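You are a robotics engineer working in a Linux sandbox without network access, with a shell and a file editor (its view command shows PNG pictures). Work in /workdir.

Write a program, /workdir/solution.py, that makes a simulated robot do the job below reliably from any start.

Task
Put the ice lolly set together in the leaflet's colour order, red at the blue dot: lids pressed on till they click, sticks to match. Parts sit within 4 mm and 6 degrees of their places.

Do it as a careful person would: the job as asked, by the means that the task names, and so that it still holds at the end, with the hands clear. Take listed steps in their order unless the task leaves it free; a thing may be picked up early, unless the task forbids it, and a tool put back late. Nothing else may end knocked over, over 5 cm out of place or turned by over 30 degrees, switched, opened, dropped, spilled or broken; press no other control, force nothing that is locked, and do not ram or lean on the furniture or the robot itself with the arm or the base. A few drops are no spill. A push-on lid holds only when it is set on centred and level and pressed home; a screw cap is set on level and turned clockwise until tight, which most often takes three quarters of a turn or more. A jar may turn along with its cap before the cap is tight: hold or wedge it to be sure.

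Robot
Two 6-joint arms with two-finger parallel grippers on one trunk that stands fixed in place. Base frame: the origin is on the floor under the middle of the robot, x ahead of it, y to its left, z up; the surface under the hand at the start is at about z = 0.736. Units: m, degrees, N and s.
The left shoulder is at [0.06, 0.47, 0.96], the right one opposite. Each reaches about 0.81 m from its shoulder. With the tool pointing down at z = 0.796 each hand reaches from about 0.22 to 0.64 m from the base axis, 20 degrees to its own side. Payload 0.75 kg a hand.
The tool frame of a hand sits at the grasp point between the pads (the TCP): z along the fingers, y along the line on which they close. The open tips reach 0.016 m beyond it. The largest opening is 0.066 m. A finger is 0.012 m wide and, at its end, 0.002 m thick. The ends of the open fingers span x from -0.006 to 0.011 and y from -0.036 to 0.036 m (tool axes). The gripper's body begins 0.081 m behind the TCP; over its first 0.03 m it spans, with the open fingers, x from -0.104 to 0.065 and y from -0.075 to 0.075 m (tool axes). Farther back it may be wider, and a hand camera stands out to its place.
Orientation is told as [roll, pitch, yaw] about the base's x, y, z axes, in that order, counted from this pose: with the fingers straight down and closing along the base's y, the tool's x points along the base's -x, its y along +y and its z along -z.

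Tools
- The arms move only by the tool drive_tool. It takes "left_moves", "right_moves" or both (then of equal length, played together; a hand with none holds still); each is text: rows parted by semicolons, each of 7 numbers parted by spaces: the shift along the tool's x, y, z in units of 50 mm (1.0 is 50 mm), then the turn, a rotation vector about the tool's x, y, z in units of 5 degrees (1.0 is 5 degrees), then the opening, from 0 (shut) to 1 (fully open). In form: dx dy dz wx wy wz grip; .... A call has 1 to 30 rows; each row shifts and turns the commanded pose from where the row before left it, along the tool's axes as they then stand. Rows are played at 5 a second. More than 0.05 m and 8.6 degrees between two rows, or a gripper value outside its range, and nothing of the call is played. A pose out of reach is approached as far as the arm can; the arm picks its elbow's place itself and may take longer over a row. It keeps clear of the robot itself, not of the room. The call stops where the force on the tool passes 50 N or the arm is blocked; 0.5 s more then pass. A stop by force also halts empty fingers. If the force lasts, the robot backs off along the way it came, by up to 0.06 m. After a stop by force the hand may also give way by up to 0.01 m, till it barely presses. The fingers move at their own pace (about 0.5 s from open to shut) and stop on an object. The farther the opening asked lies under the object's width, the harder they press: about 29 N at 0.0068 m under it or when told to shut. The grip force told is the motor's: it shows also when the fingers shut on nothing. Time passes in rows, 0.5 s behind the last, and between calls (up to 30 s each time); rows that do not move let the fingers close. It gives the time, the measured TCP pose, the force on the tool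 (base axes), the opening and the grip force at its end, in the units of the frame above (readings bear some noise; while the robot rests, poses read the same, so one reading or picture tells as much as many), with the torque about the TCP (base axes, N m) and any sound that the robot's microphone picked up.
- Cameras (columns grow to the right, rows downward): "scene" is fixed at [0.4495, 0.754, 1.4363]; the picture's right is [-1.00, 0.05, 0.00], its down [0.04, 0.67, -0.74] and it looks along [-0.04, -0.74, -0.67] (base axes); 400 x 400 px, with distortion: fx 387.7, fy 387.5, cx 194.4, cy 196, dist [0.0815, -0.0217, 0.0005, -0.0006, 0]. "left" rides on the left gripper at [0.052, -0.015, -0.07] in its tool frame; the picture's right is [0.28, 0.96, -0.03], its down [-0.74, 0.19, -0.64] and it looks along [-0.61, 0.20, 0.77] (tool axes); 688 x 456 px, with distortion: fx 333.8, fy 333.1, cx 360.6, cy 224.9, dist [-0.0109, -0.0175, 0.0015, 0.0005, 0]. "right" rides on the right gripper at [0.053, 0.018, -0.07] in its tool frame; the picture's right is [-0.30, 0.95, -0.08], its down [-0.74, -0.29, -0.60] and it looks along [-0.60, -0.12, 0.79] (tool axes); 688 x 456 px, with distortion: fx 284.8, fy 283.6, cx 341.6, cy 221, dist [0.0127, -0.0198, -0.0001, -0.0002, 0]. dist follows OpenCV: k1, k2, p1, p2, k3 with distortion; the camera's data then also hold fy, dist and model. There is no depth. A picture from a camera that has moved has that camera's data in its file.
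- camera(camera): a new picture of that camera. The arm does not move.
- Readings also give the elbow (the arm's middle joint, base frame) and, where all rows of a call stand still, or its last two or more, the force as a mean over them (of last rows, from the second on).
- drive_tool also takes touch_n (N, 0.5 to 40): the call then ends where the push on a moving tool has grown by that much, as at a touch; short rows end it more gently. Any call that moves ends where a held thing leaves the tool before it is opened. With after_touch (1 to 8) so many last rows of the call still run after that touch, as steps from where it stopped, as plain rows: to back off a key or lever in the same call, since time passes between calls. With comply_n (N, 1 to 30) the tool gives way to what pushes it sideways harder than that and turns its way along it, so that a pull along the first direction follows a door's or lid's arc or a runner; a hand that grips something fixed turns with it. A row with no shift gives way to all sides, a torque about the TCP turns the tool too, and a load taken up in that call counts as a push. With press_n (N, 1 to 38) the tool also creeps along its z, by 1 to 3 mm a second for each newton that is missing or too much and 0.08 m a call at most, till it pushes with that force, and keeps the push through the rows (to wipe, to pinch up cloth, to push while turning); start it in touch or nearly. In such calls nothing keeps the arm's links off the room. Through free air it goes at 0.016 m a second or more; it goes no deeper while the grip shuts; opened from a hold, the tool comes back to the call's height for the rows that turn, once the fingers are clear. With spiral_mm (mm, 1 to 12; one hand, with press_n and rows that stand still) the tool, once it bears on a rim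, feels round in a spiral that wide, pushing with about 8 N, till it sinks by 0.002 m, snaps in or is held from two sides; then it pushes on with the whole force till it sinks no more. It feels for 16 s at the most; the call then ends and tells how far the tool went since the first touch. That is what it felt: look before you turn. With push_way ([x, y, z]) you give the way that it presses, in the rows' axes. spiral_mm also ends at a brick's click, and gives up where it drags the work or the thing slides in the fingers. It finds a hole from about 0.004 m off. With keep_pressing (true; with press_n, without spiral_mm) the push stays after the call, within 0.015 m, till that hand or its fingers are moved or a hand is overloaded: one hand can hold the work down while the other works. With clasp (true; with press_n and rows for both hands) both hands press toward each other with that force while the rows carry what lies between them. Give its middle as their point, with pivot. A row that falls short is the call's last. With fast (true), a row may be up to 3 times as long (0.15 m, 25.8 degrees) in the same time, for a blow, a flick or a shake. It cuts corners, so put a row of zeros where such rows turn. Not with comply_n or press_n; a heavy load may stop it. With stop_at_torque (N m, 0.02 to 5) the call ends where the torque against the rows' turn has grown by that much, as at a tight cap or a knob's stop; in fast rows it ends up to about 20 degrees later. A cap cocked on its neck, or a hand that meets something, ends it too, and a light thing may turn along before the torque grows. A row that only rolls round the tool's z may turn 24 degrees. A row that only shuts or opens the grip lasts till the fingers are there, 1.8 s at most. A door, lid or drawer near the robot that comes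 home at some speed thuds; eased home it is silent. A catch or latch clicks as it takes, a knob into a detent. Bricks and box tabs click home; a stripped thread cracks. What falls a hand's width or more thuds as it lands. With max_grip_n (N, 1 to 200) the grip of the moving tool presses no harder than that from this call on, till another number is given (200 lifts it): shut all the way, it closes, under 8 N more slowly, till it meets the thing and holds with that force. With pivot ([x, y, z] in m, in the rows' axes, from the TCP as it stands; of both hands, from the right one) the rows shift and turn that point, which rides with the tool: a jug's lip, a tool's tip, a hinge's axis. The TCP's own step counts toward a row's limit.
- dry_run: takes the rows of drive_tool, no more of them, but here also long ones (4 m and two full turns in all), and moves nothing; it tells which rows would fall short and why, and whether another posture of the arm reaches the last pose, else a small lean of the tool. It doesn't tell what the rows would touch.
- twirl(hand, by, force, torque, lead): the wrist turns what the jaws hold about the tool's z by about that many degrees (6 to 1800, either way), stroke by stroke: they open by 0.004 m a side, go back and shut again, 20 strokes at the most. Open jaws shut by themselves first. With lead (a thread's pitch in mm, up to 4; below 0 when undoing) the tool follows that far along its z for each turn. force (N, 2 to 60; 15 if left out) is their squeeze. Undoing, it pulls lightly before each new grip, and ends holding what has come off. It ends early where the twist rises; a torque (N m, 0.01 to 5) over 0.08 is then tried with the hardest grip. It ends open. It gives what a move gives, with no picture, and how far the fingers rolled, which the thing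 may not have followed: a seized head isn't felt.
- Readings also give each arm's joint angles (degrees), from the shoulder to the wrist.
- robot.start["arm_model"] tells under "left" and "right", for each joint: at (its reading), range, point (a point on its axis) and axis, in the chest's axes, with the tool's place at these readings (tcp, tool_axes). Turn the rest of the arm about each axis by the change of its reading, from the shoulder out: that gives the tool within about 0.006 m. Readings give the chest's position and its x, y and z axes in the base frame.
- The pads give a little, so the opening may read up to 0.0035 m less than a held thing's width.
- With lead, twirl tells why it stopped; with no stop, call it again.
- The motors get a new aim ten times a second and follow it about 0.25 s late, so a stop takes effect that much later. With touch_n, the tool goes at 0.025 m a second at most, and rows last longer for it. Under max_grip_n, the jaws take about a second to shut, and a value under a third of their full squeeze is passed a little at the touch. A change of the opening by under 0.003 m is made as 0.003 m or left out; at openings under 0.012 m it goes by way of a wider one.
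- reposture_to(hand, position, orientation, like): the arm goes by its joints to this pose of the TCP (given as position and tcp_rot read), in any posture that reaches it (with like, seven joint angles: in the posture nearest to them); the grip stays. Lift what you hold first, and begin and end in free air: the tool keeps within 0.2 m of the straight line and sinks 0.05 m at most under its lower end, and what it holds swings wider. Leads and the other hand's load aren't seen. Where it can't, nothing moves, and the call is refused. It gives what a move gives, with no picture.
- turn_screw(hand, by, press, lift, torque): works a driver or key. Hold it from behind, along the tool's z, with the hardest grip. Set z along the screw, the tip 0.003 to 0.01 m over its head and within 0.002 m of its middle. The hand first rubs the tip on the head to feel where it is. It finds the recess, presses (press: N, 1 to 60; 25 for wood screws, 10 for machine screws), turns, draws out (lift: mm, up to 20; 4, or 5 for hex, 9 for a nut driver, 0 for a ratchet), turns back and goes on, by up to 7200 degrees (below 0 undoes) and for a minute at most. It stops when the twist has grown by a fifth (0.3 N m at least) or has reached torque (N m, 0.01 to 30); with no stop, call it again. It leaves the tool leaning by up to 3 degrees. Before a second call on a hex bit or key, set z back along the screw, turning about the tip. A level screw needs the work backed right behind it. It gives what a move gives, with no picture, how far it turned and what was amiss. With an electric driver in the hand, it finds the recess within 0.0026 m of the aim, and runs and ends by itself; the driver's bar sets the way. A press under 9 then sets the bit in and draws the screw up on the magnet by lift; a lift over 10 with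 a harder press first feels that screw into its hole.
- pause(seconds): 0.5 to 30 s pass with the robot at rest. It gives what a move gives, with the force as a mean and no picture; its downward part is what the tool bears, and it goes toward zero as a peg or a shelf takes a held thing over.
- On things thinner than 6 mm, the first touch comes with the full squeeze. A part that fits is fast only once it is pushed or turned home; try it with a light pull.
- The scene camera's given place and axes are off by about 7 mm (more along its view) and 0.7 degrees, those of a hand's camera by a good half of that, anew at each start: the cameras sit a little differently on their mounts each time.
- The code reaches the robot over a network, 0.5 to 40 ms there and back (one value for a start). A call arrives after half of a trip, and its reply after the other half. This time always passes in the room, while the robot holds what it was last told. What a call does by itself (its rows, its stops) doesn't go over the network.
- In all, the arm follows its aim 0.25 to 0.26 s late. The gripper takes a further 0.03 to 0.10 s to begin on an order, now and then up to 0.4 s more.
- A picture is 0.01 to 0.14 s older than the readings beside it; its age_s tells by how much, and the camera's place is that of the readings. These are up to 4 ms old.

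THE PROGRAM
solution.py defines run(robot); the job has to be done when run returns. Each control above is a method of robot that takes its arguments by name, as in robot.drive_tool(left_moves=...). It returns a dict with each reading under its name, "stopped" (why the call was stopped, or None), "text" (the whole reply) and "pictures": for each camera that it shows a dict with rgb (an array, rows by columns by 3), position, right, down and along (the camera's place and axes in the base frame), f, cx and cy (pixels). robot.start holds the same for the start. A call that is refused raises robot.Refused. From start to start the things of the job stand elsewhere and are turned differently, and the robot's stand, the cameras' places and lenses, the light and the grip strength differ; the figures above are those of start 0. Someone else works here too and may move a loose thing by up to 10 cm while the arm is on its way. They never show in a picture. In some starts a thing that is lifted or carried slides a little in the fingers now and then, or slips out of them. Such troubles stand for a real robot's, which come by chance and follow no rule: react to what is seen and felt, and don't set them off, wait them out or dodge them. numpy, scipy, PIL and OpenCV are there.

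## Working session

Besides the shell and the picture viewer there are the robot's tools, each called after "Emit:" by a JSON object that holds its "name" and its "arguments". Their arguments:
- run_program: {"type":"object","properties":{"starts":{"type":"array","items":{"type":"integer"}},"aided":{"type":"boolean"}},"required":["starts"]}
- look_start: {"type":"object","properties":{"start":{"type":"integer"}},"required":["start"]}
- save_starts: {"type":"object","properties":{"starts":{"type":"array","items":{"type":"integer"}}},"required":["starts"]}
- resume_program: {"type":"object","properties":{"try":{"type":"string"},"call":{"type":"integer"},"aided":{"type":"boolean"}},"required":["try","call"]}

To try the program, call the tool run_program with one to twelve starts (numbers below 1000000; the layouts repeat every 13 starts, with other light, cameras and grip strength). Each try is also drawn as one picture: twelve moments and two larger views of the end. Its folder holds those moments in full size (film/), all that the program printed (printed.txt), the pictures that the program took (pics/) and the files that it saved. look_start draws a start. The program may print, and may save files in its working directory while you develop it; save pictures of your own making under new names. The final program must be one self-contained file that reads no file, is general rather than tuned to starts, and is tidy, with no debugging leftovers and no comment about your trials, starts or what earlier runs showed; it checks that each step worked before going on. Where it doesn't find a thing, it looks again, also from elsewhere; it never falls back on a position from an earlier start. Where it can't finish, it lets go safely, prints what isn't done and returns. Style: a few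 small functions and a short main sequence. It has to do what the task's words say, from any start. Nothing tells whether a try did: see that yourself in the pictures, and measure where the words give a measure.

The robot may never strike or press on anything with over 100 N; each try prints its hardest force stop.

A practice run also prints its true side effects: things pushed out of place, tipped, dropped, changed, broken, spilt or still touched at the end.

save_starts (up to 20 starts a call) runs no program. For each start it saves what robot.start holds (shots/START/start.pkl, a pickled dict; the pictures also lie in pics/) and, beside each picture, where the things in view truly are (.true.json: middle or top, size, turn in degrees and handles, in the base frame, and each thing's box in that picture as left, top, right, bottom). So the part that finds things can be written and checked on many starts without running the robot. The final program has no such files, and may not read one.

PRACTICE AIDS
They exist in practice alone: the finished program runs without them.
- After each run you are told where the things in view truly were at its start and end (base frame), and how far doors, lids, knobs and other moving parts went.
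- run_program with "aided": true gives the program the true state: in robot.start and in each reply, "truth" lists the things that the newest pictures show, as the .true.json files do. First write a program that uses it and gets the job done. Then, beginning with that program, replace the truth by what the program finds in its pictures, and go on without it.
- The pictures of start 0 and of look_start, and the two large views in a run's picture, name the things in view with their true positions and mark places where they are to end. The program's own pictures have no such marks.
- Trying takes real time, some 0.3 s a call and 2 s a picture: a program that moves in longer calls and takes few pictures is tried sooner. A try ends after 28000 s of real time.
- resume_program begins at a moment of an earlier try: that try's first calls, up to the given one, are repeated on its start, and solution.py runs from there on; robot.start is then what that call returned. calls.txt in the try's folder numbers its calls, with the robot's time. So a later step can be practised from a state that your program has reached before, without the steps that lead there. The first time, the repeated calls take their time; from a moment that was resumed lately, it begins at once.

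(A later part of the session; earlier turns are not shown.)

```bash
cd /workdir && ls && wc -l src/*.py && cat build.py && cat sub.py
```

```text
an1.py
an10.py
an11.py
an12.py
an13.py
an14.py
an15.py
an2.py
an3.py
an4.py
an5.py
an6.py
an7.py
an8.py
an9.py
body.py
build.py
ck.py
cp.py
e1.py
explib.py
fake.py
final.py
geo.py
kin.py
lg.sh
lint.py
main.py
mk129.py
mont.py
off.py
ov.py
ov2.py
pics
rd.py
runs
shots
sm.sh
solution.py
src
st1.py
st2.py
start0
sub.py
t1.py
t10.py
t11.py
t12.py
t13.py
t14.py
t15.py
t16.py
t17.py
t18.py
t19.py
t2.py
t20.py
t21.py
t22.py
t23.py
t24.py
t25.py
t26.py
t27.py
t28.py
t29.py
t3.py
t30.py
t31.py
t32.py
t33.py
t34.py
t4.py
t40.py
t41.py
t42.py
t43.py
t44.py
t45.py
t46.py
t5.py
t50.py
t51.py
t52.py
t6.py
t7.py
t8.py
t9.py
tmp
truth.py
vis.py
xlib.py
    1 src/ckpt.py
   62 src/dev.py
   18 src/exp_fault.py
    2 src/exp_lie.py
   15 src/exp_noise.py
   19 src/exp_press.py
    3 src/exp_skew.py
    9 src/exp_survey.py
    2 src/exp_tray.py
   14 src/go.py
  171 src/p1_geom.py
  219 src/p2_vision.py
  207 src/p3_arm.py
  164 src/p4_scene.py
  170 src/p5_paths.py
  197 src/p6_find.py
  148 src/p7_plan.py
  277 src/p8_handle.py
  205 src/p9_job.py
 1903 total
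import glob,sys,re
full=''.join(open(f).read() for f in sorted(glob.glob('/workdir/src/p*.py')))
clean=''.join(l for l in full.splitlines(True) if not l.rstrip().endswith('#dbg'))
open('/workdir/final.py','w').write(clean)
extra=''.join(open('/workdir/src/%s.py'%n).read() for n in sys.argv[1:] if n!='off')
open('/workdir/main.py','w').write(full+open('/workdir/src/dev.py').read())
if 'off' not in sys.argv: open('/workdir/solution.py','w').write(full+extra if extra else clean)
def sub(f,a,b):
    f='/workdir/src/'+f if '/' not in f else f
    s=open(f).read();assert s.count(a)==1,(f,s.count(a),a);open(f,'w').write(s.replace(a,b))
def between(f,a,b,new):
    f='/workdir/src/'+f;s=open(f).read();i=s.index(a);j=s.index(b,i+1) if b else len(s);open(f,'w').write(s[:i]+new+s[j:])
```

```bash
cd /workdir && cat src/p9_job.py
```

```text
# ---------------------------------------------------------------- the job

PLACES = np.mgrid[0.26:0.75:0.04, -0.46:0.57:0.04, 0.78:0.79].reshape(3, -1).T
MIDDLE = PLACES[(abs(PLACES[:, :2] - (0.38, 0.02)) < (0.1, 0.17)).all(1)]
OUT_OF_REACH, TRIES = 50, 10


def own_half(arm, places):
    return places[places[:, 1] * np.sign(arm.shoulder[1]) > -0.05]


def review(scene, views):
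    """Hold the loose things against fresh views, and search these for whatever is missing."""
    for part in scene.parts[::-1]:
        if part.root() is scene and not part.done and len(best := clearest(scene, part, views)[:3]) > 1:
            if scene.track(best, part) < SEEN:
                log(' gone', part) #dbg
                part.lose()
    for part in sorted(scene.parts, key=lambda part: part.kind == 'mould') * 2:
        if not part.parent and find(scene, part, views):
            log(' found', part, 'on', part.parent, part.centre() / MM, rigid(part.pose())[2, :3], '%.2f' % DEV['share']) #dbg
            judge(part)


def search(scene, part):
    """Look for a lost thing: round where it was last seen, all over the table, and where it most seems to be."""
    views, arms, centre = [], [arm for arm in scene.arms if not arm.load()], part.last_seen
    for radius in (0.12, 0.22, np.inf, 0.1):
        log('SEARCH', part, radius) #dbg
        near = PLACES if centre is None else PLACES[norm(PLACES[:, :2] - centre[:2, 3], axis=1) < radius]
        for arm in arms:
            places = own_half(arm, near) if len(arms) > 1 else near
            views += survey(arm, places, (3 + len(places) // 40) * (len(places) > 3), views)
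        if views:
            review(scene, views)
            centre = hunch(scene, part, views) if len(near) == len(PLACES) else centre
        if part.parent:
            return
    part.tries += 5
    raise Trouble(f'the {part} was not found')


def explore(scene):
    """Picture the table from both hands till the stand, its dot and the leaflet are found. Returns the views."""
    views, calibrated = [], False
    for _ in range(4):
        for arm in scene.arms:
            views += survey(arm, dot_places(scene)[:, 0] if calibrated else MIDDLE, 4, [])
            views += survey(arm, own_half(arm, PLACES), 7, views)
        calibrated = calibrated or calibrate(scene, views)
        log('explore', calibrated, len(views), scene.scale()) #dbg
        if calibrated and orient(scene, views) and read_leaflet(scene, views):
            return views
    raise Trouble('the stand, its dot or the leaflet was not found')


def take_stock(scene):
    """Find all things before any is touched."""
    views = explore(scene)
    review(scene, views)
    for part in scene.parts:
        if not part.parent:
            part.last_seen = hunch(scene, part, views)
            with contextlib.suppress(Trouble):
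                search(scene, part)


def cost_of(scene, part, goals):
    options = grasps(scene, part, rigid(part.pose())) if part.root() and goals[0].parent.root() else []
    return [min(best_way(scene, part, options, goal)[0], OUT_OF_REACH) if options else OUT_OF_REACH for goal in goals]


def assign(scene):
    """Give each mould a window within its reach, and each lid and stick its place in the leaflet's order."""
    windows = [Goal(scene.stand, shift(x * MM, 0, 47 * MM), shift(z=-42 * MM), 0.0451) for x in WINDOWS]
    costs = {mould: cost_of(scene, mould, windows) for mould in scene.moulds}
    row = min(itertools.permutations(scene.moulds), key=lambda row: sum(costs[mould][k] for k, mould in enumerate(row)))
    for window, mould, colour in zip(windows, row, scene.order):
        mould.goal = window
        scene.lids[colour].goal = Goal(mould, shift(z=79 * MM), np.eye(4), 0.006)
        scene.sticks[colour].goal = Goal(scene.lids[colour], shift(z=-56.5 * MM), np.eye(4), 0.0666)


def next_part(scene):
    """The part in a hand, or the next by the leaflet's steps: the hardest first, while there is most room.

    What has failed waits for the others of its step, and as a last resort till all are out of its way.
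    """
    held = [part for part in scene.parts if part.parent in scene.arms]
    due = [part for part in scene.parts if part.goal and not part.done and part.tries < TRIES]
    ranks = {part: (part.tries > 7, list(KINDS).index(part.kind), part.tries // 3, part.parent is not None)
             for part in due if part.kind == 'mould' or part.goal.parent.done}
    first = held or [part for part in ranks if ranks[part] == min(ranks.values())]
    return max(first, key=lambda part: cost_of(scene, part, [part.goal])[0] % OUT_OF_REACH, default=None)


def advance(scene, part):
    """Bring a part to its place, or to a stopover on the way there."""
    fast_lids = [lid for lid in scene.lids.values() if lid.clicked and lid.goal.parent is part]
    holder = [scene.holder] if part.kind == 'stick' and not scene.holder.tries else []
    for needed in (part.goal.parent, part, *fast_lids, *holder):
        if not needed.root():
            search(scene, needed.chain()[0])
    if part.done or not (part.root() and part.goal.parent.root()):
        return
    if part.kind == 'lid' and part.tries % 3 and sits(part, POCKET):
        return tamp(scene, part)
    if part.root() is scene:
        grasp = plan_move(scene, part)[0]
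        log('MOVE', part, desc(grasp), grasp.slack) #dbg
        if part.parent is scene.holder and 0.1 < abs(grasp.pose[0, 1]) < 0.9:
            return swivel(scene, part, grasp)
        pick(scene, part, grasp)
    place(scene, part, plan_move(scene, part)[1])


def set_aside(scene, part):
    """Put a held part down on a free place; failing that, let it go as low as it gets."""
    arm = part.parent
    with contextlib.suppress(Trouble):
        if stop := way_aside(scene, part, [held_grasp(part)])[2]:
            place(scene, part, stop)
    if arm.load():
        with contextlib.suppress(Trouble):
            for _ in range(30):
                if clearance(arm.bodies(), scene.obstacles() + arm.other.bodies(), 0.02) >= 0.02:
                    glide(arm, shift(z=-0.012) @ arm.tool())
        arm.grip(arm.get('width') + 0.01)
        part.lose()


def recover(scene, arm):
    """After trouble: feel whether the hand still holds its part, and rise clear. A stubborn part is put down."""
    part = arm.load()
    arm.grip(arm.opening)
    if part and arm.get('width') < 0.0015:
        print(f'{part}: it has left the fingers')
        part.lose()
    with contextlib.suppress(Trouble):
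        for _ in range(4):
            if arm.tool()[2, 3] < scene.pose()[2, 3] + 0.24:
                glide(arm, shift(z=0.02) @ arm.tool(), learn=False)
    if arm.load() and part.tries >= 3:
        set_aside(scene, part)


def assemble(scene):
    """Work on the parts till each is done or has been tried often enough."""
    checkpoint(scene) #dbg
    for part in scene.parts:
        part.tries = min(part.tries, TRIES - 4)
    while scene.stand.tries < TRIES and (part := next_part(scene)):
        part.tries += 1
        try:
            advance(scene, part)
        except (Trouble, scene.robot.Refused, np.linalg.LinAlgError) as trouble:
            print(f'{part}: {trouble}')
            log('TROUBLE', trouble) #dbg
            for arm in scene.arms:
                recover(scene, arm)
        checkpoint(scene) #dbg


def inspect(scene):
    """Look at the set from both hands and judge its parts anew. Tells whether all is done."""
    if scene.stand.parent:
        views, places = [], carry(scene.stand.pose(), np.array([(x, 0, z) for x in WINDOWS for z in (50, 110)]) * MM)
        for arm in scene.arms:
            views += survey(arm, places, 2, views)
        built = [part for part in scene.parts if scene.stand in part.chain()]
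        question(scene, built)
        shares = [scene.track(clearest(scene, part, views)[:3], part) for part in built]
        for part, share in zip(built, shares):
            log(' FINAL', part, '%.2f' % share) #dbg
            if share < DIMLY_SEEN and not any(other.parent is part for other in built):
                part.lose()
            judge(part)
    return all(part.done for part in scene.parts if part.goal)


def withdraw(scene):
    """Put down what is still held, take the hands clear and tell what is not done."""
    for arm in scene.arms:
        with contextlib.suppress(Trouble, scene.robot.Refused):
            if arm.load():
                set_aside(scene, arm.load())
            travel(arm, PARKED)
    undone = [str(part) for part in scene.parts if part.kind in KINDS and not part.done]
    print('Not done: ' + ', '.join(undone) if undone else 'The lolly set is put together.')


def run(robot):
    scene = Scene(robot)
    try:
        take_stock(scene)
        assign(scene)
        for _ in range(3):
            assemble(scene)
            if inspect(scene):
                break
    except (Trouble, robot.Refused) as trouble:
        print(trouble)
    withdraw(scene)
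```

```bash
cd /workdir && python3 build.py && cmp solution.py tmp/final_047.py && cat src/p4_scene.py src/p6_find.py
```

```text
# ---------------------------------------------------------------- the scene

PICTURE_ERROR = spread(0.03, 0.03, 0.03, 0.02, 0.02, 0.02)
ABSENT, DIMLY_SEEN, SEEN, PLAINLY_SEEN = 0.3, 0.48, 0.6, 0.68
CREPT, NUDGED, SLIPPED = spread(0.2, 0.2, 0.2, 0.2, 0.2, 0.2), spread(5, 5, 4, 6, 6, 6), spread(5, 0.5, 5, 2, 7, 2)


class Part:
    """A thing whose pose is parent @ joint @ error @ offset. Without a parent its place is unknown."""

    def __init__(self, scene, kind, colour):
        self.scene, self.kind, self.colour, self.shape, self.belief = scene, kind, colour, SHAPES[kind], scene.belief
        self.slot = self.belief.add(np.zeros(6))
        self.parent, self.joint, self.offset, self.play = None, np.eye(4), np.eye(4), np.zeros(6)
        self.goal, self.last_seen, self.traces, self.tries, self.clicked, self.done = None, None, [], 0, False, False

    def __str__(self):
        return f'{self.colour} {self.kind}'

    def attach(self, parent, joint, offset, play):
        self.parent, self.joint, self.offset, self.play = parent, joint, offset, play
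        self.belief.forget(self.slot, play)

    def doubt(self, nudged):
        """Allow for a creep or a nudge since the last look. A seated part stays within its play."""
        if isinstance(self.parent, Part):
            self.belief.forget(self.slot, self.play, 0 if nudged else 0.98)
        elif nudged and isinstance(self.parent, Arm):
            self.belief.loosen(self.slot, SLIPPED)
        elif nudged:
            self.belief.loosen(self.slot, np.minimum(NUDGED, 4 * self.play))
        else:
            self.belief.loosen(self.slot, np.minimum(CREPT, 0.2 * self.play))

    def lose(self):
        """Give up the part's place. Till it is found again, the arms keep clear of where it stood with all in it."""
        self.traces = [part.body() for part in self.scene.parts if self in part.chain() and self.root() is self.scene]
        self.last_seen, self.parent, self.done = self.pose(), None, False

    def local(self):
        return self.joint @ twist(self.belief.x[self.slot]) @ self.offset

    def pose(self):
        return self.parent.pose() @ self.local()

    def body(self):
        return self.shape, self.pose()

    def centre(self):
        return carry(self.pose(), self.shape.centre)

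    @property
    def slots(self):
        return [self.slot] + self.parent.slots

    def chain(self):
        """The parts that this one sits in, from the lowest up, and itself."""
        return (self.parent.chain() if isinstance(self.parent, Part) else []) + [self]

    def root(self):
        return self.chain()[0].parent

    def lid(self):
        return next((lid for lid in self.scene.lids.values() if lid.parent is self), None)


class Scene:
    """The table, as the parent of all that stands on it, with the things and the arms."""

    def __init__(self, robot):
        self.robot, self.belief = robot, Belief()
        self.slot = self.belief.add([0.05, 0.01])
        self.slots = [self.slot]
        self.arms = left, right = Arm(self, 'left'), Arm(self, 'right')
        left.other, right.other = right, left
        self.stand, self.holder = Part(self, 'stand', 'white'), Part(self, 'holder', 'wood')
        self.moulds = [Part(self, 'mould', 'white') for _ in WINDOWS]
        self.lids, self.sticks = ({colour: Part(self, kind, colour) for colour in COLOURS} for kind in ('lid', 'stick'))
        self.parts = [self.stand, self.holder, *self.moulds, *self.lids.values(), *self.sticks.values()]
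        # Till the leaflet is found, the arms keep out of the whole far side of the table.
        self.leaflet = FAR_SIDE, shift(0.81, 0, 0.74)
        self.order, self.unseen, self.clicks = [], [], 0

    def scale(self):
        return math.exp(self.belief.x[self.slot][0])

    def scaling(self):
        return np.diag([self.scale()] * 3 + [1])

    def pose(self):
        return shift(z=0.738 + self.belief.x[self.slot][1]) @ self.scaling()

    def placed(self):
        return [part for part in self.parts if part.root()]

    def obstacles(self, ignored=None):
        """All that the arms must keep clear of, apart from each other; the table comes first."""
        parts = [part for part in self.parts if ignored not in part.chain()]
        things = [part.body() for part in parts if part.root() is self]
        traces = [body for part in parts if not part.parent for body in part.traces]
        return [(TABLE, self.pose()), (TRUNK, np.eye(4)), self.leaflet] + self.unseen + things + traces

    def snap(self, arm):
        return View(self.robot.camera(camera=arm.side)['pictures'][arm.side], arm)

    def around(self, view, part):
        """The bodies near a part in a view's frame: those of its own colour, and the others."""
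        back = inv(view.pose)
        alike, others = [], [(view.hand, inv(view.arm.mount()))]
        others += [(shape, back @ pose) for shape, pose in view.other_arm]
        for other in self.placed():
            if other is not part:
                (alike if other.colour == part.colour else others).append((other.shape, back @ other.pose()))
        (alike if part.colour == 'white' else others).append((self.leaflet[0], back @ self.leaflet[1]))
        return alike, others

    def measure(self, view, part, least=SEEN):
        """Fit a part in a view and learn from a good fit. Returns the share of its edges found; nan if out of sight."""
        with view.arm.as_at(view.read):
            view.pose = view.arm.camera()
            slots = part.slots + view.arm.slots
            slopes = self.belief.slopes(lambda: unscaled(inv(view.arm.camera()) @ part.pose()), slots)
            covariance = slopes @ self.belief.covariance @ slopes.T + np.diag(PICTURE_ERROR ** 2)
            fit = match(view, part, inv(view.pose) @ part.pose(), covariance, self.around(view, part))
            FITS.append((view, part, fit, fit and fit.move @ np.linalg.solve(covariance, fit.move))) #dbg
            if fit is None:
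                return np.nan
            quality = fit.quality * (fit.move @ np.linalg.solve(covariance, fit.move) < 40)
            if quality >= least:
                self.belief.update(slopes, covariance, fit)
                view.pose = view.arm.camera()
            return quality

    def track(self, views, part):
        """Follow a part in new views, in which it has either stayed or been nudged.

        Where a view misses it, the search is widened and begun with the last view. Returns the greatest share of its
        edges that a view shows; nan if it is out of sight, zero if it is held and the views disagree about it.
        """
        before, trials = self.belief.state(), []
        for nudges, bonus in ((0, 0.07), (1, 0), (2, -0.07)):
            self.belief.restore(before)
            for _ in range(nudges or 1):
                part.doubt(nudges > 0)
            in_turn = views[::-1] if nudges > 1 else views
            shares = np.array([self.measure(view, part, SEEN - bonus) + bonus for view in in_turn])
            trials.append((np.nan_to_num(shares, nan=0.5).sum() * any(shares >= SEEN), shares, self.belief.state()))
            _, shares, state = max(trials, key=lambda trial: trial[0])
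            disputed = any(shares >= SEEN) and any(shares < ABSENT)
            if nudges and not disputed:
                break
        if shares is not trials[0][1]: log('  nudged', part) #dbg
        if len(trials) > 2: log('  DISPUTE', part, [np.round(t[1], 2) for t in trials], disputed) #dbg
        self.belief.restore(state)
        return 0 if disputed and part.root() in self.arms else np.fmax.reduce(shares, initial=np.nan)

    def look(self, arms, *parts):
        """Take a picture with each arm and follow the parts, what they sit in and their lids."""
        views = [self.snap(arm) for arm in arms]
        seen = {link: self.track(views, link) for part in parts for link in (part.lid() or part).chain()}
        report(self) #dbg
        return seen


# ---------------------------------------------------------------- finding things

CELL = 0.0025
GRID = np.moveaxis(np.mgrid[0.17:0.85:CELL, -0.56:0.65:CELL], 0, -1)
ON_SIDE, ON_END, UPSIDE_DOWN = turn(x=90 * DEG), turn(y=90 * DEG), turn(x=math.pi)
RESTS = {'stand': [np.eye(4)], 'holder': [np.eye(4)], 'stick': [ON_SIDE, ON_END, np.eye(4)],
         'mould': [np.eye(4), ON_SIDE, ON_END, UPSIDE_DOWN], 'lid': [np.eye(4), UPSIDE_DOWN, ON_SIDE, ON_END]}
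SEAT_PLAY = {'mould': spread(0.7, 0.7, 1.5, 2, 2, 1.5), 'lid': spread(0.5, 0.5, 2, 2, 2, 1.5),
             'stick': spread(1, 1, 1.5, 2, 2, 4)}


def resting(shape, rotation):
    """The shape so turned, with its middle over the origin and its lowest point on the ground."""
    corners = carry(rotation, shape.corners)
    return shift(*-carry(rotation, shape.centre)[:2], -corners[:, 2].min()) @ rotation


def colour_map(views, colour, height):
    """For each cell of the table: the share of views that show the colour at that height over it."""
    points = np.dstack([GRID, np.full(GRID.shape[:2], height)])
    ayes, votes = sum(view.votes(colour, points) for view in views)
    return ayes / (votes + 0.5)


def peaks(image, count):
    """The highest local maxima of a map."""
    found = np.argwhere((image > 0.06) & (image >= cv2.dilate(image, np.ones((15, 15)))))
    return sorted(map(tuple, found), key=lambda cell: -image[cell])[:count]


def top_face(scene, shape, rest):
    """The height of a resting shape, and a filter that answers to its top as seen from above."""
    top, span = carry(rest, shape.corners)[:, 2].max(), int(shape.radius / CELL) + 10
    cells = np.moveaxis(np.mgrid[-span:span + 1, -span:span + 1], 0, -1) * CELL
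    rays = np.c_[cells.reshape(-1, 2), np.full((2 * span + 1) ** 2, -10)]
    depths = shape.cast(shift(z=-10) @ scene.scaling() @ shift(z=-top) @ rest, rays)[0]
    face = depths.reshape(cells.shape[:2]) < 1.0008
    face = face if shape is SHAPES['mould'] else binary_fill_holes(face)
    near, far = (cv2.dilate(np.uint8(face), np.ones((size, size))) for size in (3, 13))
    around = (far - near) * (1 + 4 * binary_fill_holes(face))
    return top, np.float32(face / face.sum() - around / around.sum())


def spots(scene, part, rest, views):
    """Places and yaws at which the part's top stands out in its colour, the likeliest first."""
    top, face = top_face(scene, part.shape, rest)
    share = colour_map(views, part.colour, carry(scene.pose(), np.array([0, 0, top - 0.001]))[2])
    taken = np.zeros(share.shape, np.uint8)
    for shape, pose in [scene.leaflet] + [other.body() for other in scene.placed() if other.colour == part.colour]:
        cells = np.int32((carry(pose, shape.corners)[:, :2] - GRID[0, 0]) / CELL)
        cv2.fillConvexPoly(taken, cv2.convexHull(cells[:, ::-1]), 1)
    yaws, middle = np.arange(0, 180, 15), (len(face) // 2,) * 2
    faces = [cv2.warpAffine(face, cv2.getRotationMatrix2D(middle, int(yaw), 1), face.shape) for yaw in yaws]
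    scores = np.array([cv2.filter2D(share, -1, turned) for turned in faces])
    best = scores.max(0) * (1 - taken)
    return [(GRID[i, j] / scene.scale(), yaw * DEG)
            for i, j in peaks(best, 6) for yaw in yaws[np.argsort(-scores[:, i, j])[:3]]]


def hunch(scene, part, views):
    """The place that looks most like a part which has not been found."""
    found = spots(scene, part, resting(part.shape, RESTS[part.kind][0]), views)
    return scene.pose() @ shift(*found[0][0]) if found else None


def guesses(scene, part, views):
    """Ways to attach a part that are worth a trial. Its rarer ways to lie are left to a closer look."""
    if part.goal and part.goal.parent.root() is scene:
        yield *part.goal[:3], 2 * SEAT_PLAY[part.kind]
    if part.kind == 'stick' and scene.holder.parent:
        for y, x in itertools.product((0, -16, 16), SLOTS):
            yield scene.holder, shift(x * MM, y * MM, 8 * MM), np.eye(4), SEAT_PLAY['stick'] * (3 if y else 1)
    doubt = max(5, 0.1 * part.shape.radius / MM)
    if part.traces and part in (scene.stand, scene.holder):
        yield scene, inv(scene.pose()) @ part.last_seen, np.eye(4), spread(doubt, doubt, 0.2, 0.1, 0.1, 7)
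    for rotation in RESTS[part.kind][:1 if part.last_seen is None else None]:
        rest, lying = resting(part.shape, rotation), abs(rotation[2, 2]) < 0.5
        tilt = 2 if lying else 0.1
        for (spot, yaw), flip in itertools.product(spots(scene, part, rest, views), (0, math.pi)[:1 + lying]):
            yield scene, shift(*spot), turn(z=yaw + flip) @ rest, spread(doubt, doubt, 0.2 + tilt / 2, tilt, tilt, 7)


def clearest(scene, part, views):
    """The views that show most of the part, the best first."""
    points, scores = carry(part.pose(), part.shape.points[::len(part.shape.points) // 40]), []
    for view in views:
        rays = carry(inv(view.pose), points)
        sight = ((view.sight(points) > 0.1) & (first_hit(sum(scene.around(view, part), []), rays) > 0.97)).mean()
        scores.append((sight > 0.35) * sight ** 3 * view.focal[0] / norm(rays.mean(0)))
    return [views[k] for k in np.argsort(scores)[::-1] if scores[k]]


def has_room(scene, part):
    """Whether nothing else is known to be where the part is taken to be."""
    twins = [norm(other.centre() - part.centre()) < 0.015 for other in scene.placed() if other.kind == part.kind]
    others = [scene.leaflet] + [other.body() for other in scene.placed() if part not in other.chain()]
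    return sum(twins) == 1 and (part.parent is not scene or clearance([part.body()], others, 0) > -0.007)


def agreement(scene, part, views):
    """The share of its edges that the clearest views show of a part where it is attached; zero if they disagree."""
    ayes, noes = [], []
    for view in clearest(scene, part, views)[:5]:
        least = SEEN if ayes else PLAINLY_SEEN
        share = scene.measure(view, part, least) if len(noes) < 2 else np.nan
        ayes += [share] * int(share >= least)
        noes += [share] * int(share < SEEN)
    return np.mean(ayes + noes) if len(noes) < 2 and len(ayes) >= 2 + len(noes) and has_room(scene, part) else 0


def dot_places(scene, size=3):
    """Circles round the two places on the stand where its dot may be."""
    circles = [ring(size, size, 4.5, size / 2, (130 * end, 31 * end)) for end in (-1, 1)]
    return carry(scene.stand.pose(), np.array(circles))


def orient(scene, views):
    """Turn the stand's frame so that the blue dot lies at its -x end. Tells whether the dot is clear."""
    dot, around = (np.array([view.votes('blue', dot_places(scene, size))[0].mean(1) for view in views])
                   for size in (4, 24))
    seen = np.maximum(dot - 3 * around, 0).sum(0)
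    log(' dot', seen) #dbg
    scene.stand.offset = scene.stand.offset @ turn(z=math.pi * seen.argmax())
    return seen.max() > 0.5 + 3 * seen.min()


def find(scene, part, views):
    """Search the views for a part, and attach it in the way that fits them best. Tells whether it was found."""
    before, found, part.parent = scene.belief.state(), None, None
    best = 0.74 if part.colour in COLOURS and part.tries < 5 else 0
    for guess in guesses(scene, part, views):
        part.attach(*guess)
        unlikely = 0.07 * (part.offset[2, 2] < -0.5)
        if (share := agreement(scene, part, views) - unlikely) > best + 0.02:
            best, found = share, (guess, scene.belief.state())
        scene.belief.restore(before)
        part.parent = None
        if best > 0.82:
            break
    if found:
        part.attach(*found[0])
        scene.belief.restore(found[1])
        if part.traces and part in (scene.stand, scene.holder) and part.pose()[:, 0] @ part.last_seen[:, 0] < 0:
            part.offset = part.offset @ turn(z=math.pi)
    DEV['share'] = best #dbg
    return bool(found)


def calibrate(scene, views):
    """Find the stand and, from all views of it, the errors of the arms. Tells whether most views agree."""
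    doubts = scene.belief.covariance.copy()
    if not find(scene, scene.stand, views):
        return False
    for again in (False, True):
        if again:
            scene.belief.covariance = doubts
            scene.belief.loosen(scene.stand.slot, spread(20, 20, 0.1, 0.1, 0.1, 5))
        votes = [(view.arm, scene.measure(view, scene.stand, 0.7) >= 0.7)
                 for view in clearest(scene, scene.stand, views)]
    for view in views:
        with view.arm.as_at(view.read):
            view.pose = view.arm.camera()
    return all(votes.count((arm, True)) >= max(3, 2 * votes.count((arm, False))) for arm in scene.arms)


def colour_row(views, height):
    """The plainest row of four evenly spaced colours that begins with red, of like ones the farthest to the right.

    Returns how plain it is, its colours, its middle and its step.
    """
    maps = [cv2.GaussianBlur(colour_map(views, colour, height), (0, 0), 2.2) for colour in COLOURS]
    starts = GRID.reshape(-1, 2)[np.argsort(-maps[0] * (GRID[..., 0] > 0.58), axis=None)[:800]]
    gaps = np.arange(26, 33, 0.5)
    steps = np.array([turn(z=yaw * DEG)[:2, 0] * gap * MM for yaw in range(-120, -59) for gap in gaps])
    cells = [((starts[:, None] + k * steps - GRID[0, 0]) / CELL).T for k in range(4)]
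    shares = np.array([[map_coordinates(share, at, order=1) for share in maps] for at in cells])
    orders = [(0, *rest) for rest in itertools.permutations((1, 2, 3))]
    scores = np.array([shares[range(4), order].prod(0) for order in orders]) ** 0.25
    order, step, start = best = np.unravel_index(np.argmax(scores * (1 - starts[:, 1])), scores.shape)
    return scores[best], [COLOURS[k] for k in orders[order]], starts[start] + 1.5 * steps[step], steps[step]


def read_leaflet(scene, views):
    """Find the leaflet's view from above: it gives the colours' order and the board's place."""
    height = 0.054
    score, order, middle, step = colour_row(views, scene.pose()[2, 3] + height)
    log(' leaflet %.2f' % score, order, middle / MM, step / MM) #dbg
    if score < 0.32:
        return False
    width = 14.4 * norm(step) / MM
    board = Shape([(ring(width, 200, 0, at=(0, 100)), ring(width, 10, 280, at=(0, 167)))], step=15)
    foot = shift(-4.55 * norm(step), -height / math.tan(60 * DEG))
    scene.leaflet = board, shift(*middle, scene.pose()[2, 3]) @ turn(z=math.atan2(step[1], step[0])) @ foot
    scene.order = order
    return True
```

```bash
cd /workdir && cat src/p8_handle.py
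```

```text
# ---------------------------------------------------------------- handling

HELD_PLAY, TABLE_PLAY, TIPPED = spread(1.5, 0.7, 1.5, 1.2, 2, 1.2), spread(3, 3, 1, 2, 2, 4), spread(0, 0, 1, 4, 4, 0)
HOME_PLAY = {'mould': spread(0.7, 0.7, 0.3, 1.5, 1.5, 1.5), 'lid': spread(0.4, 0.4, 0.5, 0.6, 0.6, 1),
             'stick': SEAT_PLAY['stick']}
SHOULDER, TIPS, SEATED, POCKET = np.eye(6)[1], np.array([0.002, 0, 0.016]), 0.002, 0.004


def look_at(scene, arms, part, least=SEEN):
    seen, base, top = scene.look(arms, part), part.chain()[0], part.lid() or part
    if seen[top] < least:
        top.lose()
        if base.parent and seen[base] < DIMLY_SEEN and not any(share >= SEEN for share in seen.values()):
            base.lose()
        raise Trouble(f'the {part} is not where it was')


def misfit(part, goal):
    """The shift and turn of a part against a goal."""
    return untwist(inv(goal_pose(goal)) @ rigid(part.pose()))


def tool_over(part, goal, height):
    """The tool pose that holds the part so high over its goal."""
    up = rigid(goal.parent.pose())[:3, 2]
    return shift(*height * up) @ goal_pose(goal) @ inv(rigid(part.pose())) @ part.parent.tool()


def foot(part):
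    """The middle of a held part's lower end in the tool frame."""
    return carry(inv(part.parent.tool()), part.pose()[:3, 3])


def squeezed(part, arm):
    """The part's pose in the hand once the pads have centred and squared it."""
    local = inv(arm.pose()) @ part.pose()
    axis = local[:3, abs(np.array(kind_of(part).sizes) * MM - arm.get('width')).argmin()]
    squaring = Rotation.align_vectors([(0, 1, 0)], [axis * np.sign(axis[1])])[0]
    local = inv(PAD) @ turn(*squaring.as_rotvec()) @ PAD @ local
    return shift(y=-local[1, 3]) @ local


def grasp_pose(scene, part, grasp):
    """The tool pose for a grasp of the part as last seen; it leans a little more or less if the arm needs that."""
    poses = [rigid(part.pose()) @ grasp.pose @ inv(PAD) @ turn(y=lean * DEG) @ PAD for lean in (0, 2, -2, 4, -4, 6, -6)]
    bold, obstacles = grasp._replace(slack=0.75), scene.obstacles(part)[1:]
    return next((pose for pose in poses if effort(bold, pose, LIFT, grasp.opening, obstacles) < np.inf), poses[0])


def approach(scene, part, grasp):
    """Bring the open fingers round a part, looking at it twice on the way."""
    arm = grasp.arm
    travel(arm, arm.reach(rigid(part.pose()) @ grasp.pose @ BACK_OFF))
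    arm.grip(grasp.opening)
    for short, least in ((0.025, SEEN), (0, DIMLY_SEEN)):
        look_at(scene, [arm], part, least)
        pose = grasp_pose(scene, part, grasp)
        settle(arm, pose @ shift(z=(inv(pose) @ arm.tool())[2, 3]), np.zeros(3), 0.002, 0.004)
        glide(arm, pose @ shift(z=-short))
    settle(arm, pose, np.zeros(3), 0.001)
    log(' at grasp', untwist(inv(pose) @ arm.tool()) / UNIT) #dbg


def swivel(scene, stick, grasp):
    """Turn the holder a little by a slow skew squeeze on a stick, which would jam in its slot if lifted so."""
    approach(scene, stick, grasp)
    for opening in (*np.arange(grasp.width, 0.004, -0.0033), grasp.opening):
        grasp.arm.grip(opening)
    scene.holder.lose()
    back_off(grasp.arm)


def pick(scene, part, grasp):
    """Take a part and lift it clear."""
    arm = grasp.arm
    approach(scene, part, grasp)
    arm.grip(0)
    log(' width', arm.get('width'), grasp.width) #dbg
    if not 0.4 * grasp.width < arm.get('width') < grasp.width + 0.004:
        arm.grip(grasp.opening)
        part.lose()
        raise Trouble(f'the fingers missed the {part}')
    up = part.pose()[:3, 2] * (part.goal.depth + 0.02) if part.parent is part.goal.parent else (0, 0, LIFT)
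    part.attach(arm, np.eye(4), squeezed(part, arm), HELD_PLAY)
    glide(arm, shift(*up) @ arm.tool(), 0.008, learn=False)
    scene.look([arm], part)
    log(' in hand', untwist(inv(grasp.pose) @ inv(rigid(part.pose())) @ arm.tool()) / UNIT) #dbg


def watch(scene, part, goal):
    """Set the free hand's camera across the line of sight of the working one. Returns the arms that can see."""
    arm, mouth = part.parent, goal_pose(goal) @ shift(z=goal.depth * scene.scale())
    points = carry(mouth, np.vstack([ring(46, 26, 8), ring(20, 10, 20), ring(20, 10, 40)]))
    sight = points.mean(0) - arm.camera()[:3, 3]
    low = tool_over(part, goal, 0)
    postures = [arm.solve(pose, np.inf) for pose in (arm.tool(), low, low @ BACK_OFF)]
    avoid = [body for q in postures for body in arm.bodies(q, load=False)]
    shunned = np.array([sight / norm(sight), mouth[:3, 0]])

    def cost(q, eye):
        return (shunned @ eye[:3, 2]) ** 2 @ (4, 2)

    for distance in (0.2, 0.3):
        with contextlib.suppress(Trouble):
            travel(arm.other, viewpoint(arm.other, points, distance, cost, (20, 32, 45, 58), avoid))
            log(' observer at %.2f, cos %.2f' % (norm(arm.other.camera()[:3, 3] - mouth[:3, 3]), unit(sight) @ unit(mouth[:3, 3] - arm.other.camera()[:3, 3]))) #dbg
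            return [arm, arm.other]
    return [arm]


def height_over(scene, eyes, part, goal):
    """Measure a held part and its seat anew; returns the part's height over the seat's mouth."""
    seen = scene.look(eyes, goal.parent, part)
    if seen[goal.parent] < ABSENT or not any(seen[link] >= SEEN for link in goal.parent.chain()):
        goal.parent.chain()[0].lose()
        raise Trouble(f'the {goal.parent} is not to be seen')
    if seen[part.lid() or part] < DIMLY_SEEN:
        raise Trouble(f'the {part} is not to be seen in the fingers')
    log(' misfit', misfit(part, goal) / UNIT - (0, 0, goal.depth * scene.scale() / MM, 0, 0, 0), goal.parent in seen) #dbg
    return misfit(part, goal)[2] - goal.depth * scene.scale()


def sink(arm, point, depth):
    """Lower a point of the tool frame by the shoulder alone."""
    nudge(arm, SHOULDER * depth / -arm.slopes(point)[2, 1], learn=False)


def line_up(scene, eyes, part, goal, aside):
    """Hold the part just over the mouth of its seat, as seen in the newest pictures. Returns how high."""
    arm, mouth = part.parent, goal.depth * scene.scale()
    height_over(scene, eyes, part, goal)
    settle(arm, tool_over(part, goal, mouth + 0.007), foot(part), 0.002, 0.003)
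    arm.relax(0.7 * SHOULDER)
    for _ in range(4):
        height_over(scene, eyes, part, goal)
        if trim(arm, foot(part), carry(goal_pose(goal), np.r_[aside, mouth]), kind_of(part).tolerance):
            break
    log(' pre', misfit(part, goal) / UNIT - (0, 0, mouth / MM, 0, 0, 0)) #dbg
    return misfit(part, goal)[2] - mouth


def enter(scene, eyes, part, goal):
    """Dip the part's lower end into its seat, after a miss again close by. Returns the tool pose that seats it."""
    arm = part.parent
    for attempt in range(8):
        height = line_up(scene, eyes, part, goal, RNG.standard_normal(2) * 0.12 * MM * attempt)
        seated = tool_over(part, goal, 0)
        for depth in (max(0.002, height + 0.004), 0.003):
            sink(arm, foot(part), depth)
            height = height_over(scene, eyes, part, goal)
            log(' PECK', attempt, '%.1f' % (height / MM)) #dbg
            if height < -0.0025:
                return seated
            if height > -0.0008:
                break
        sink(arm, foot(part), height - 0.008)
    raise Trouble(f'the {part} does not go in')


def slide_in(scene, eyes, part, goal):
    """Bring a mould or stick down to the bottom of its seat. A mould that lands beside its pocket is dipped into it."""
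    arm = part.parent
    glide(arm, shift(z=0.005) @ enter(scene, eyes, part, goal), 0.008, learn=False)
    sink(arm, foot(part), max(0, misfit(part, goal)[2] + MM * (part.kind == 'mould')))
    log(' down', misfit(part, goal) / UNIT) #dbg
    if part.kind == 'mould' and height_over(scene, eyes, part, goal._replace(depth=0)) > SEATED:
        sink(arm, foot(part), -0.007)
        enter(scene, eyes, part, goal._replace(depth=POCKET))


def snap_on(scene, eyes, lid, goal):
    """Set a lid into its mould and press it home. A click on the way means that it is home already."""
    clicks = scene.clicks
    try:
        enter(scene, eyes, lid, goal)
        press(lid.parent, foot(lid))
    except Trouble:
        if scene.clicks == clicks:
            raise


def press(arm, point):
    """Push a point of the tool frame straight down, ever harder till it clicks or slips, then ease off."""
    rest, give = arm.read + arm.sag, -arm.slopes(point)[2] / STIFFNESS
    for force in range(4, 45, 4):
        height = arm.reading()[2, 3]
        going = arm.send(arm.between(arm.aim, rest + give * force) + [rest + give * force])
        log(' press', force, arm.get('force'), (arm.aim - arm.read) / DEG, arm.get('position')) #dbg
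        if not going or (force > 20 and arm.load() and arm.reading()[2, 3] < height - 0.8 * MM):
            break
    arm.send(arm.between(arm.aim, rest + give * 6))


def let_go(scene, part):
    """Open the fingers as wide as there is room; off a lid in small steps first, so that it does not cling to a pad.

    Fingers that open against something come off it again.
    """
    arm, obstacles = part.parent, scene.obstacles()[1:]
    steps = arm.get('width') + np.array([0.0035, 0.007] if part.kind == 'lid' else [])
    openings = np.minimum(arm.get('width') + np.array([0.0105, 0.014, 0.02, 0.028]), FULL_OPENING)
    gaps = [clearance(arm.bodies(opening=opening, load=False), obstacles, 0.005) for opening in openings]
    for opening in (*steps, openings[np.argmax(openings / 8 + gaps)]):
        arm.grip(opening)
    if arm.get('width') < arm.opening - 0.0035:
        log(' BLOCKED', arm.get('width'), arm.opening) #dbg
        arm.grip(arm.get('width') - 0.006)


def sits(part, leeway):
    """Whether a part stands straight in its seat, no higher than by the leeway."""
    error = inv(goal_pose(part.goal)) @ rigid(part.pose())
    return part.parent is part.goal.parent and -POCKET < error[2, 3] < leeway and error[2, 2] > math.cos(4 * DEG)


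def question(scene, parts):
    """Before a look that is to judge these parts: allow that the moulds among them have tipped."""
    for part in parts:
        if part.parent is scene.stand:
            scene.belief.loosen(part.slot, TIPPED)


def judge(part):
    """Note whether a part sits as it should. A mould under a loose lid has to wait till that is settled."""
    lid = part.lid()
    if part.goal and part.parent is part.goal.parent and part.root() and (not lid or lid.clicked):
        part.done = part.clicked if part.kind == 'lid' else sits(part, POCKET if lid else SEATED)
        log(' JUDGE', part, untwist(inv(part.joint @ part.offset) @ part.local()) / UNIT, part.done) #dbg
        if part.done:
            part.attach(part.parent, part.joint, part.offset, HOME_PLAY[part.kind])


def check(scene, eyes, part):
    """Look how a part sits that has just been left, and what it sits in."""
    question(scene, part.chain())
    look_at(scene, eyes, part)
    for link in part.chain():
        judge(link)


def place(scene, part, goal):
    """Bring the held part to a goal and let go."""
    arm, eyes, clicks = part.parent, [part.parent], scene.clicks
    travel(arm, arm.reach(tool_over(part, goal, goal.depth * scene.scale() + (0.02 if goal.depth else 0.035))))
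    if goal.depth:
        eyes = watch(scene, part, goal)
        (snap_on if part.kind == 'lid' else slide_in)(scene, eyes, part, goal)
    else:
        settle(arm, tool_over(part, goal, 0.006 + needed_rise(arm, tool_over(part, goal, 0))), np.zeros(3), 0.003)
        sink(arm, np.zeros(3), 0.007)
    let_go(scene, part)
    part.attach(*goal[:3], SEAT_PLAY[part.kind] if goal.depth else TABLE_PLAY)
    part.done = part.clicked = part.kind == 'lid' and scene.clicks > clicks
    back_off(arm)
    check(scene, eyes, part)


def tamp(scene, lid):
    """Press a lid that lies in its mould home with the fingertips."""
    options, clicks = grasps(scene, lid, rigid(lid.pose())), scene.clicks
    grasp = min(options, key=lambda grasp: grasp.cost + 30 * grasp.pose[2, 2]) if options else plan_move(scene, lid)[0]
    log('TAMP', desc(grasp)) #dbg
    arm, on_tray = grasp.arm, shift(*(0, 0, 0.011) - carry(grasp.pose, TIPS)) @ grasp.pose
    travel(arm, arm.reach(rigid(lid.pose()) @ shift(z=0.03) @ on_tray))
    arm.grip(0.013)
    look_at(scene, [arm], lid, DIMLY_SEEN)
    for height in (0.02, 0.008):
        settle(arm, rigid(lid.pose()) @ shift(z=height) @ on_tray, TIPS, 0.0012)
    with contextlib.suppress(Trouble):
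        glide(arm, rigid(lid.pose()) @ on_tray, learn=False)
        press(arm, TIPS)
    lid.done = lid.clicked = scene.clicks > clicks
    glide(arm, shift(z=0.03) @ arm.tool(), learn=False)
    check(scene, [arm], lid)
    lid.done = lid.clicked = lid.clicked or sits(lid, SEATED / 2)
```

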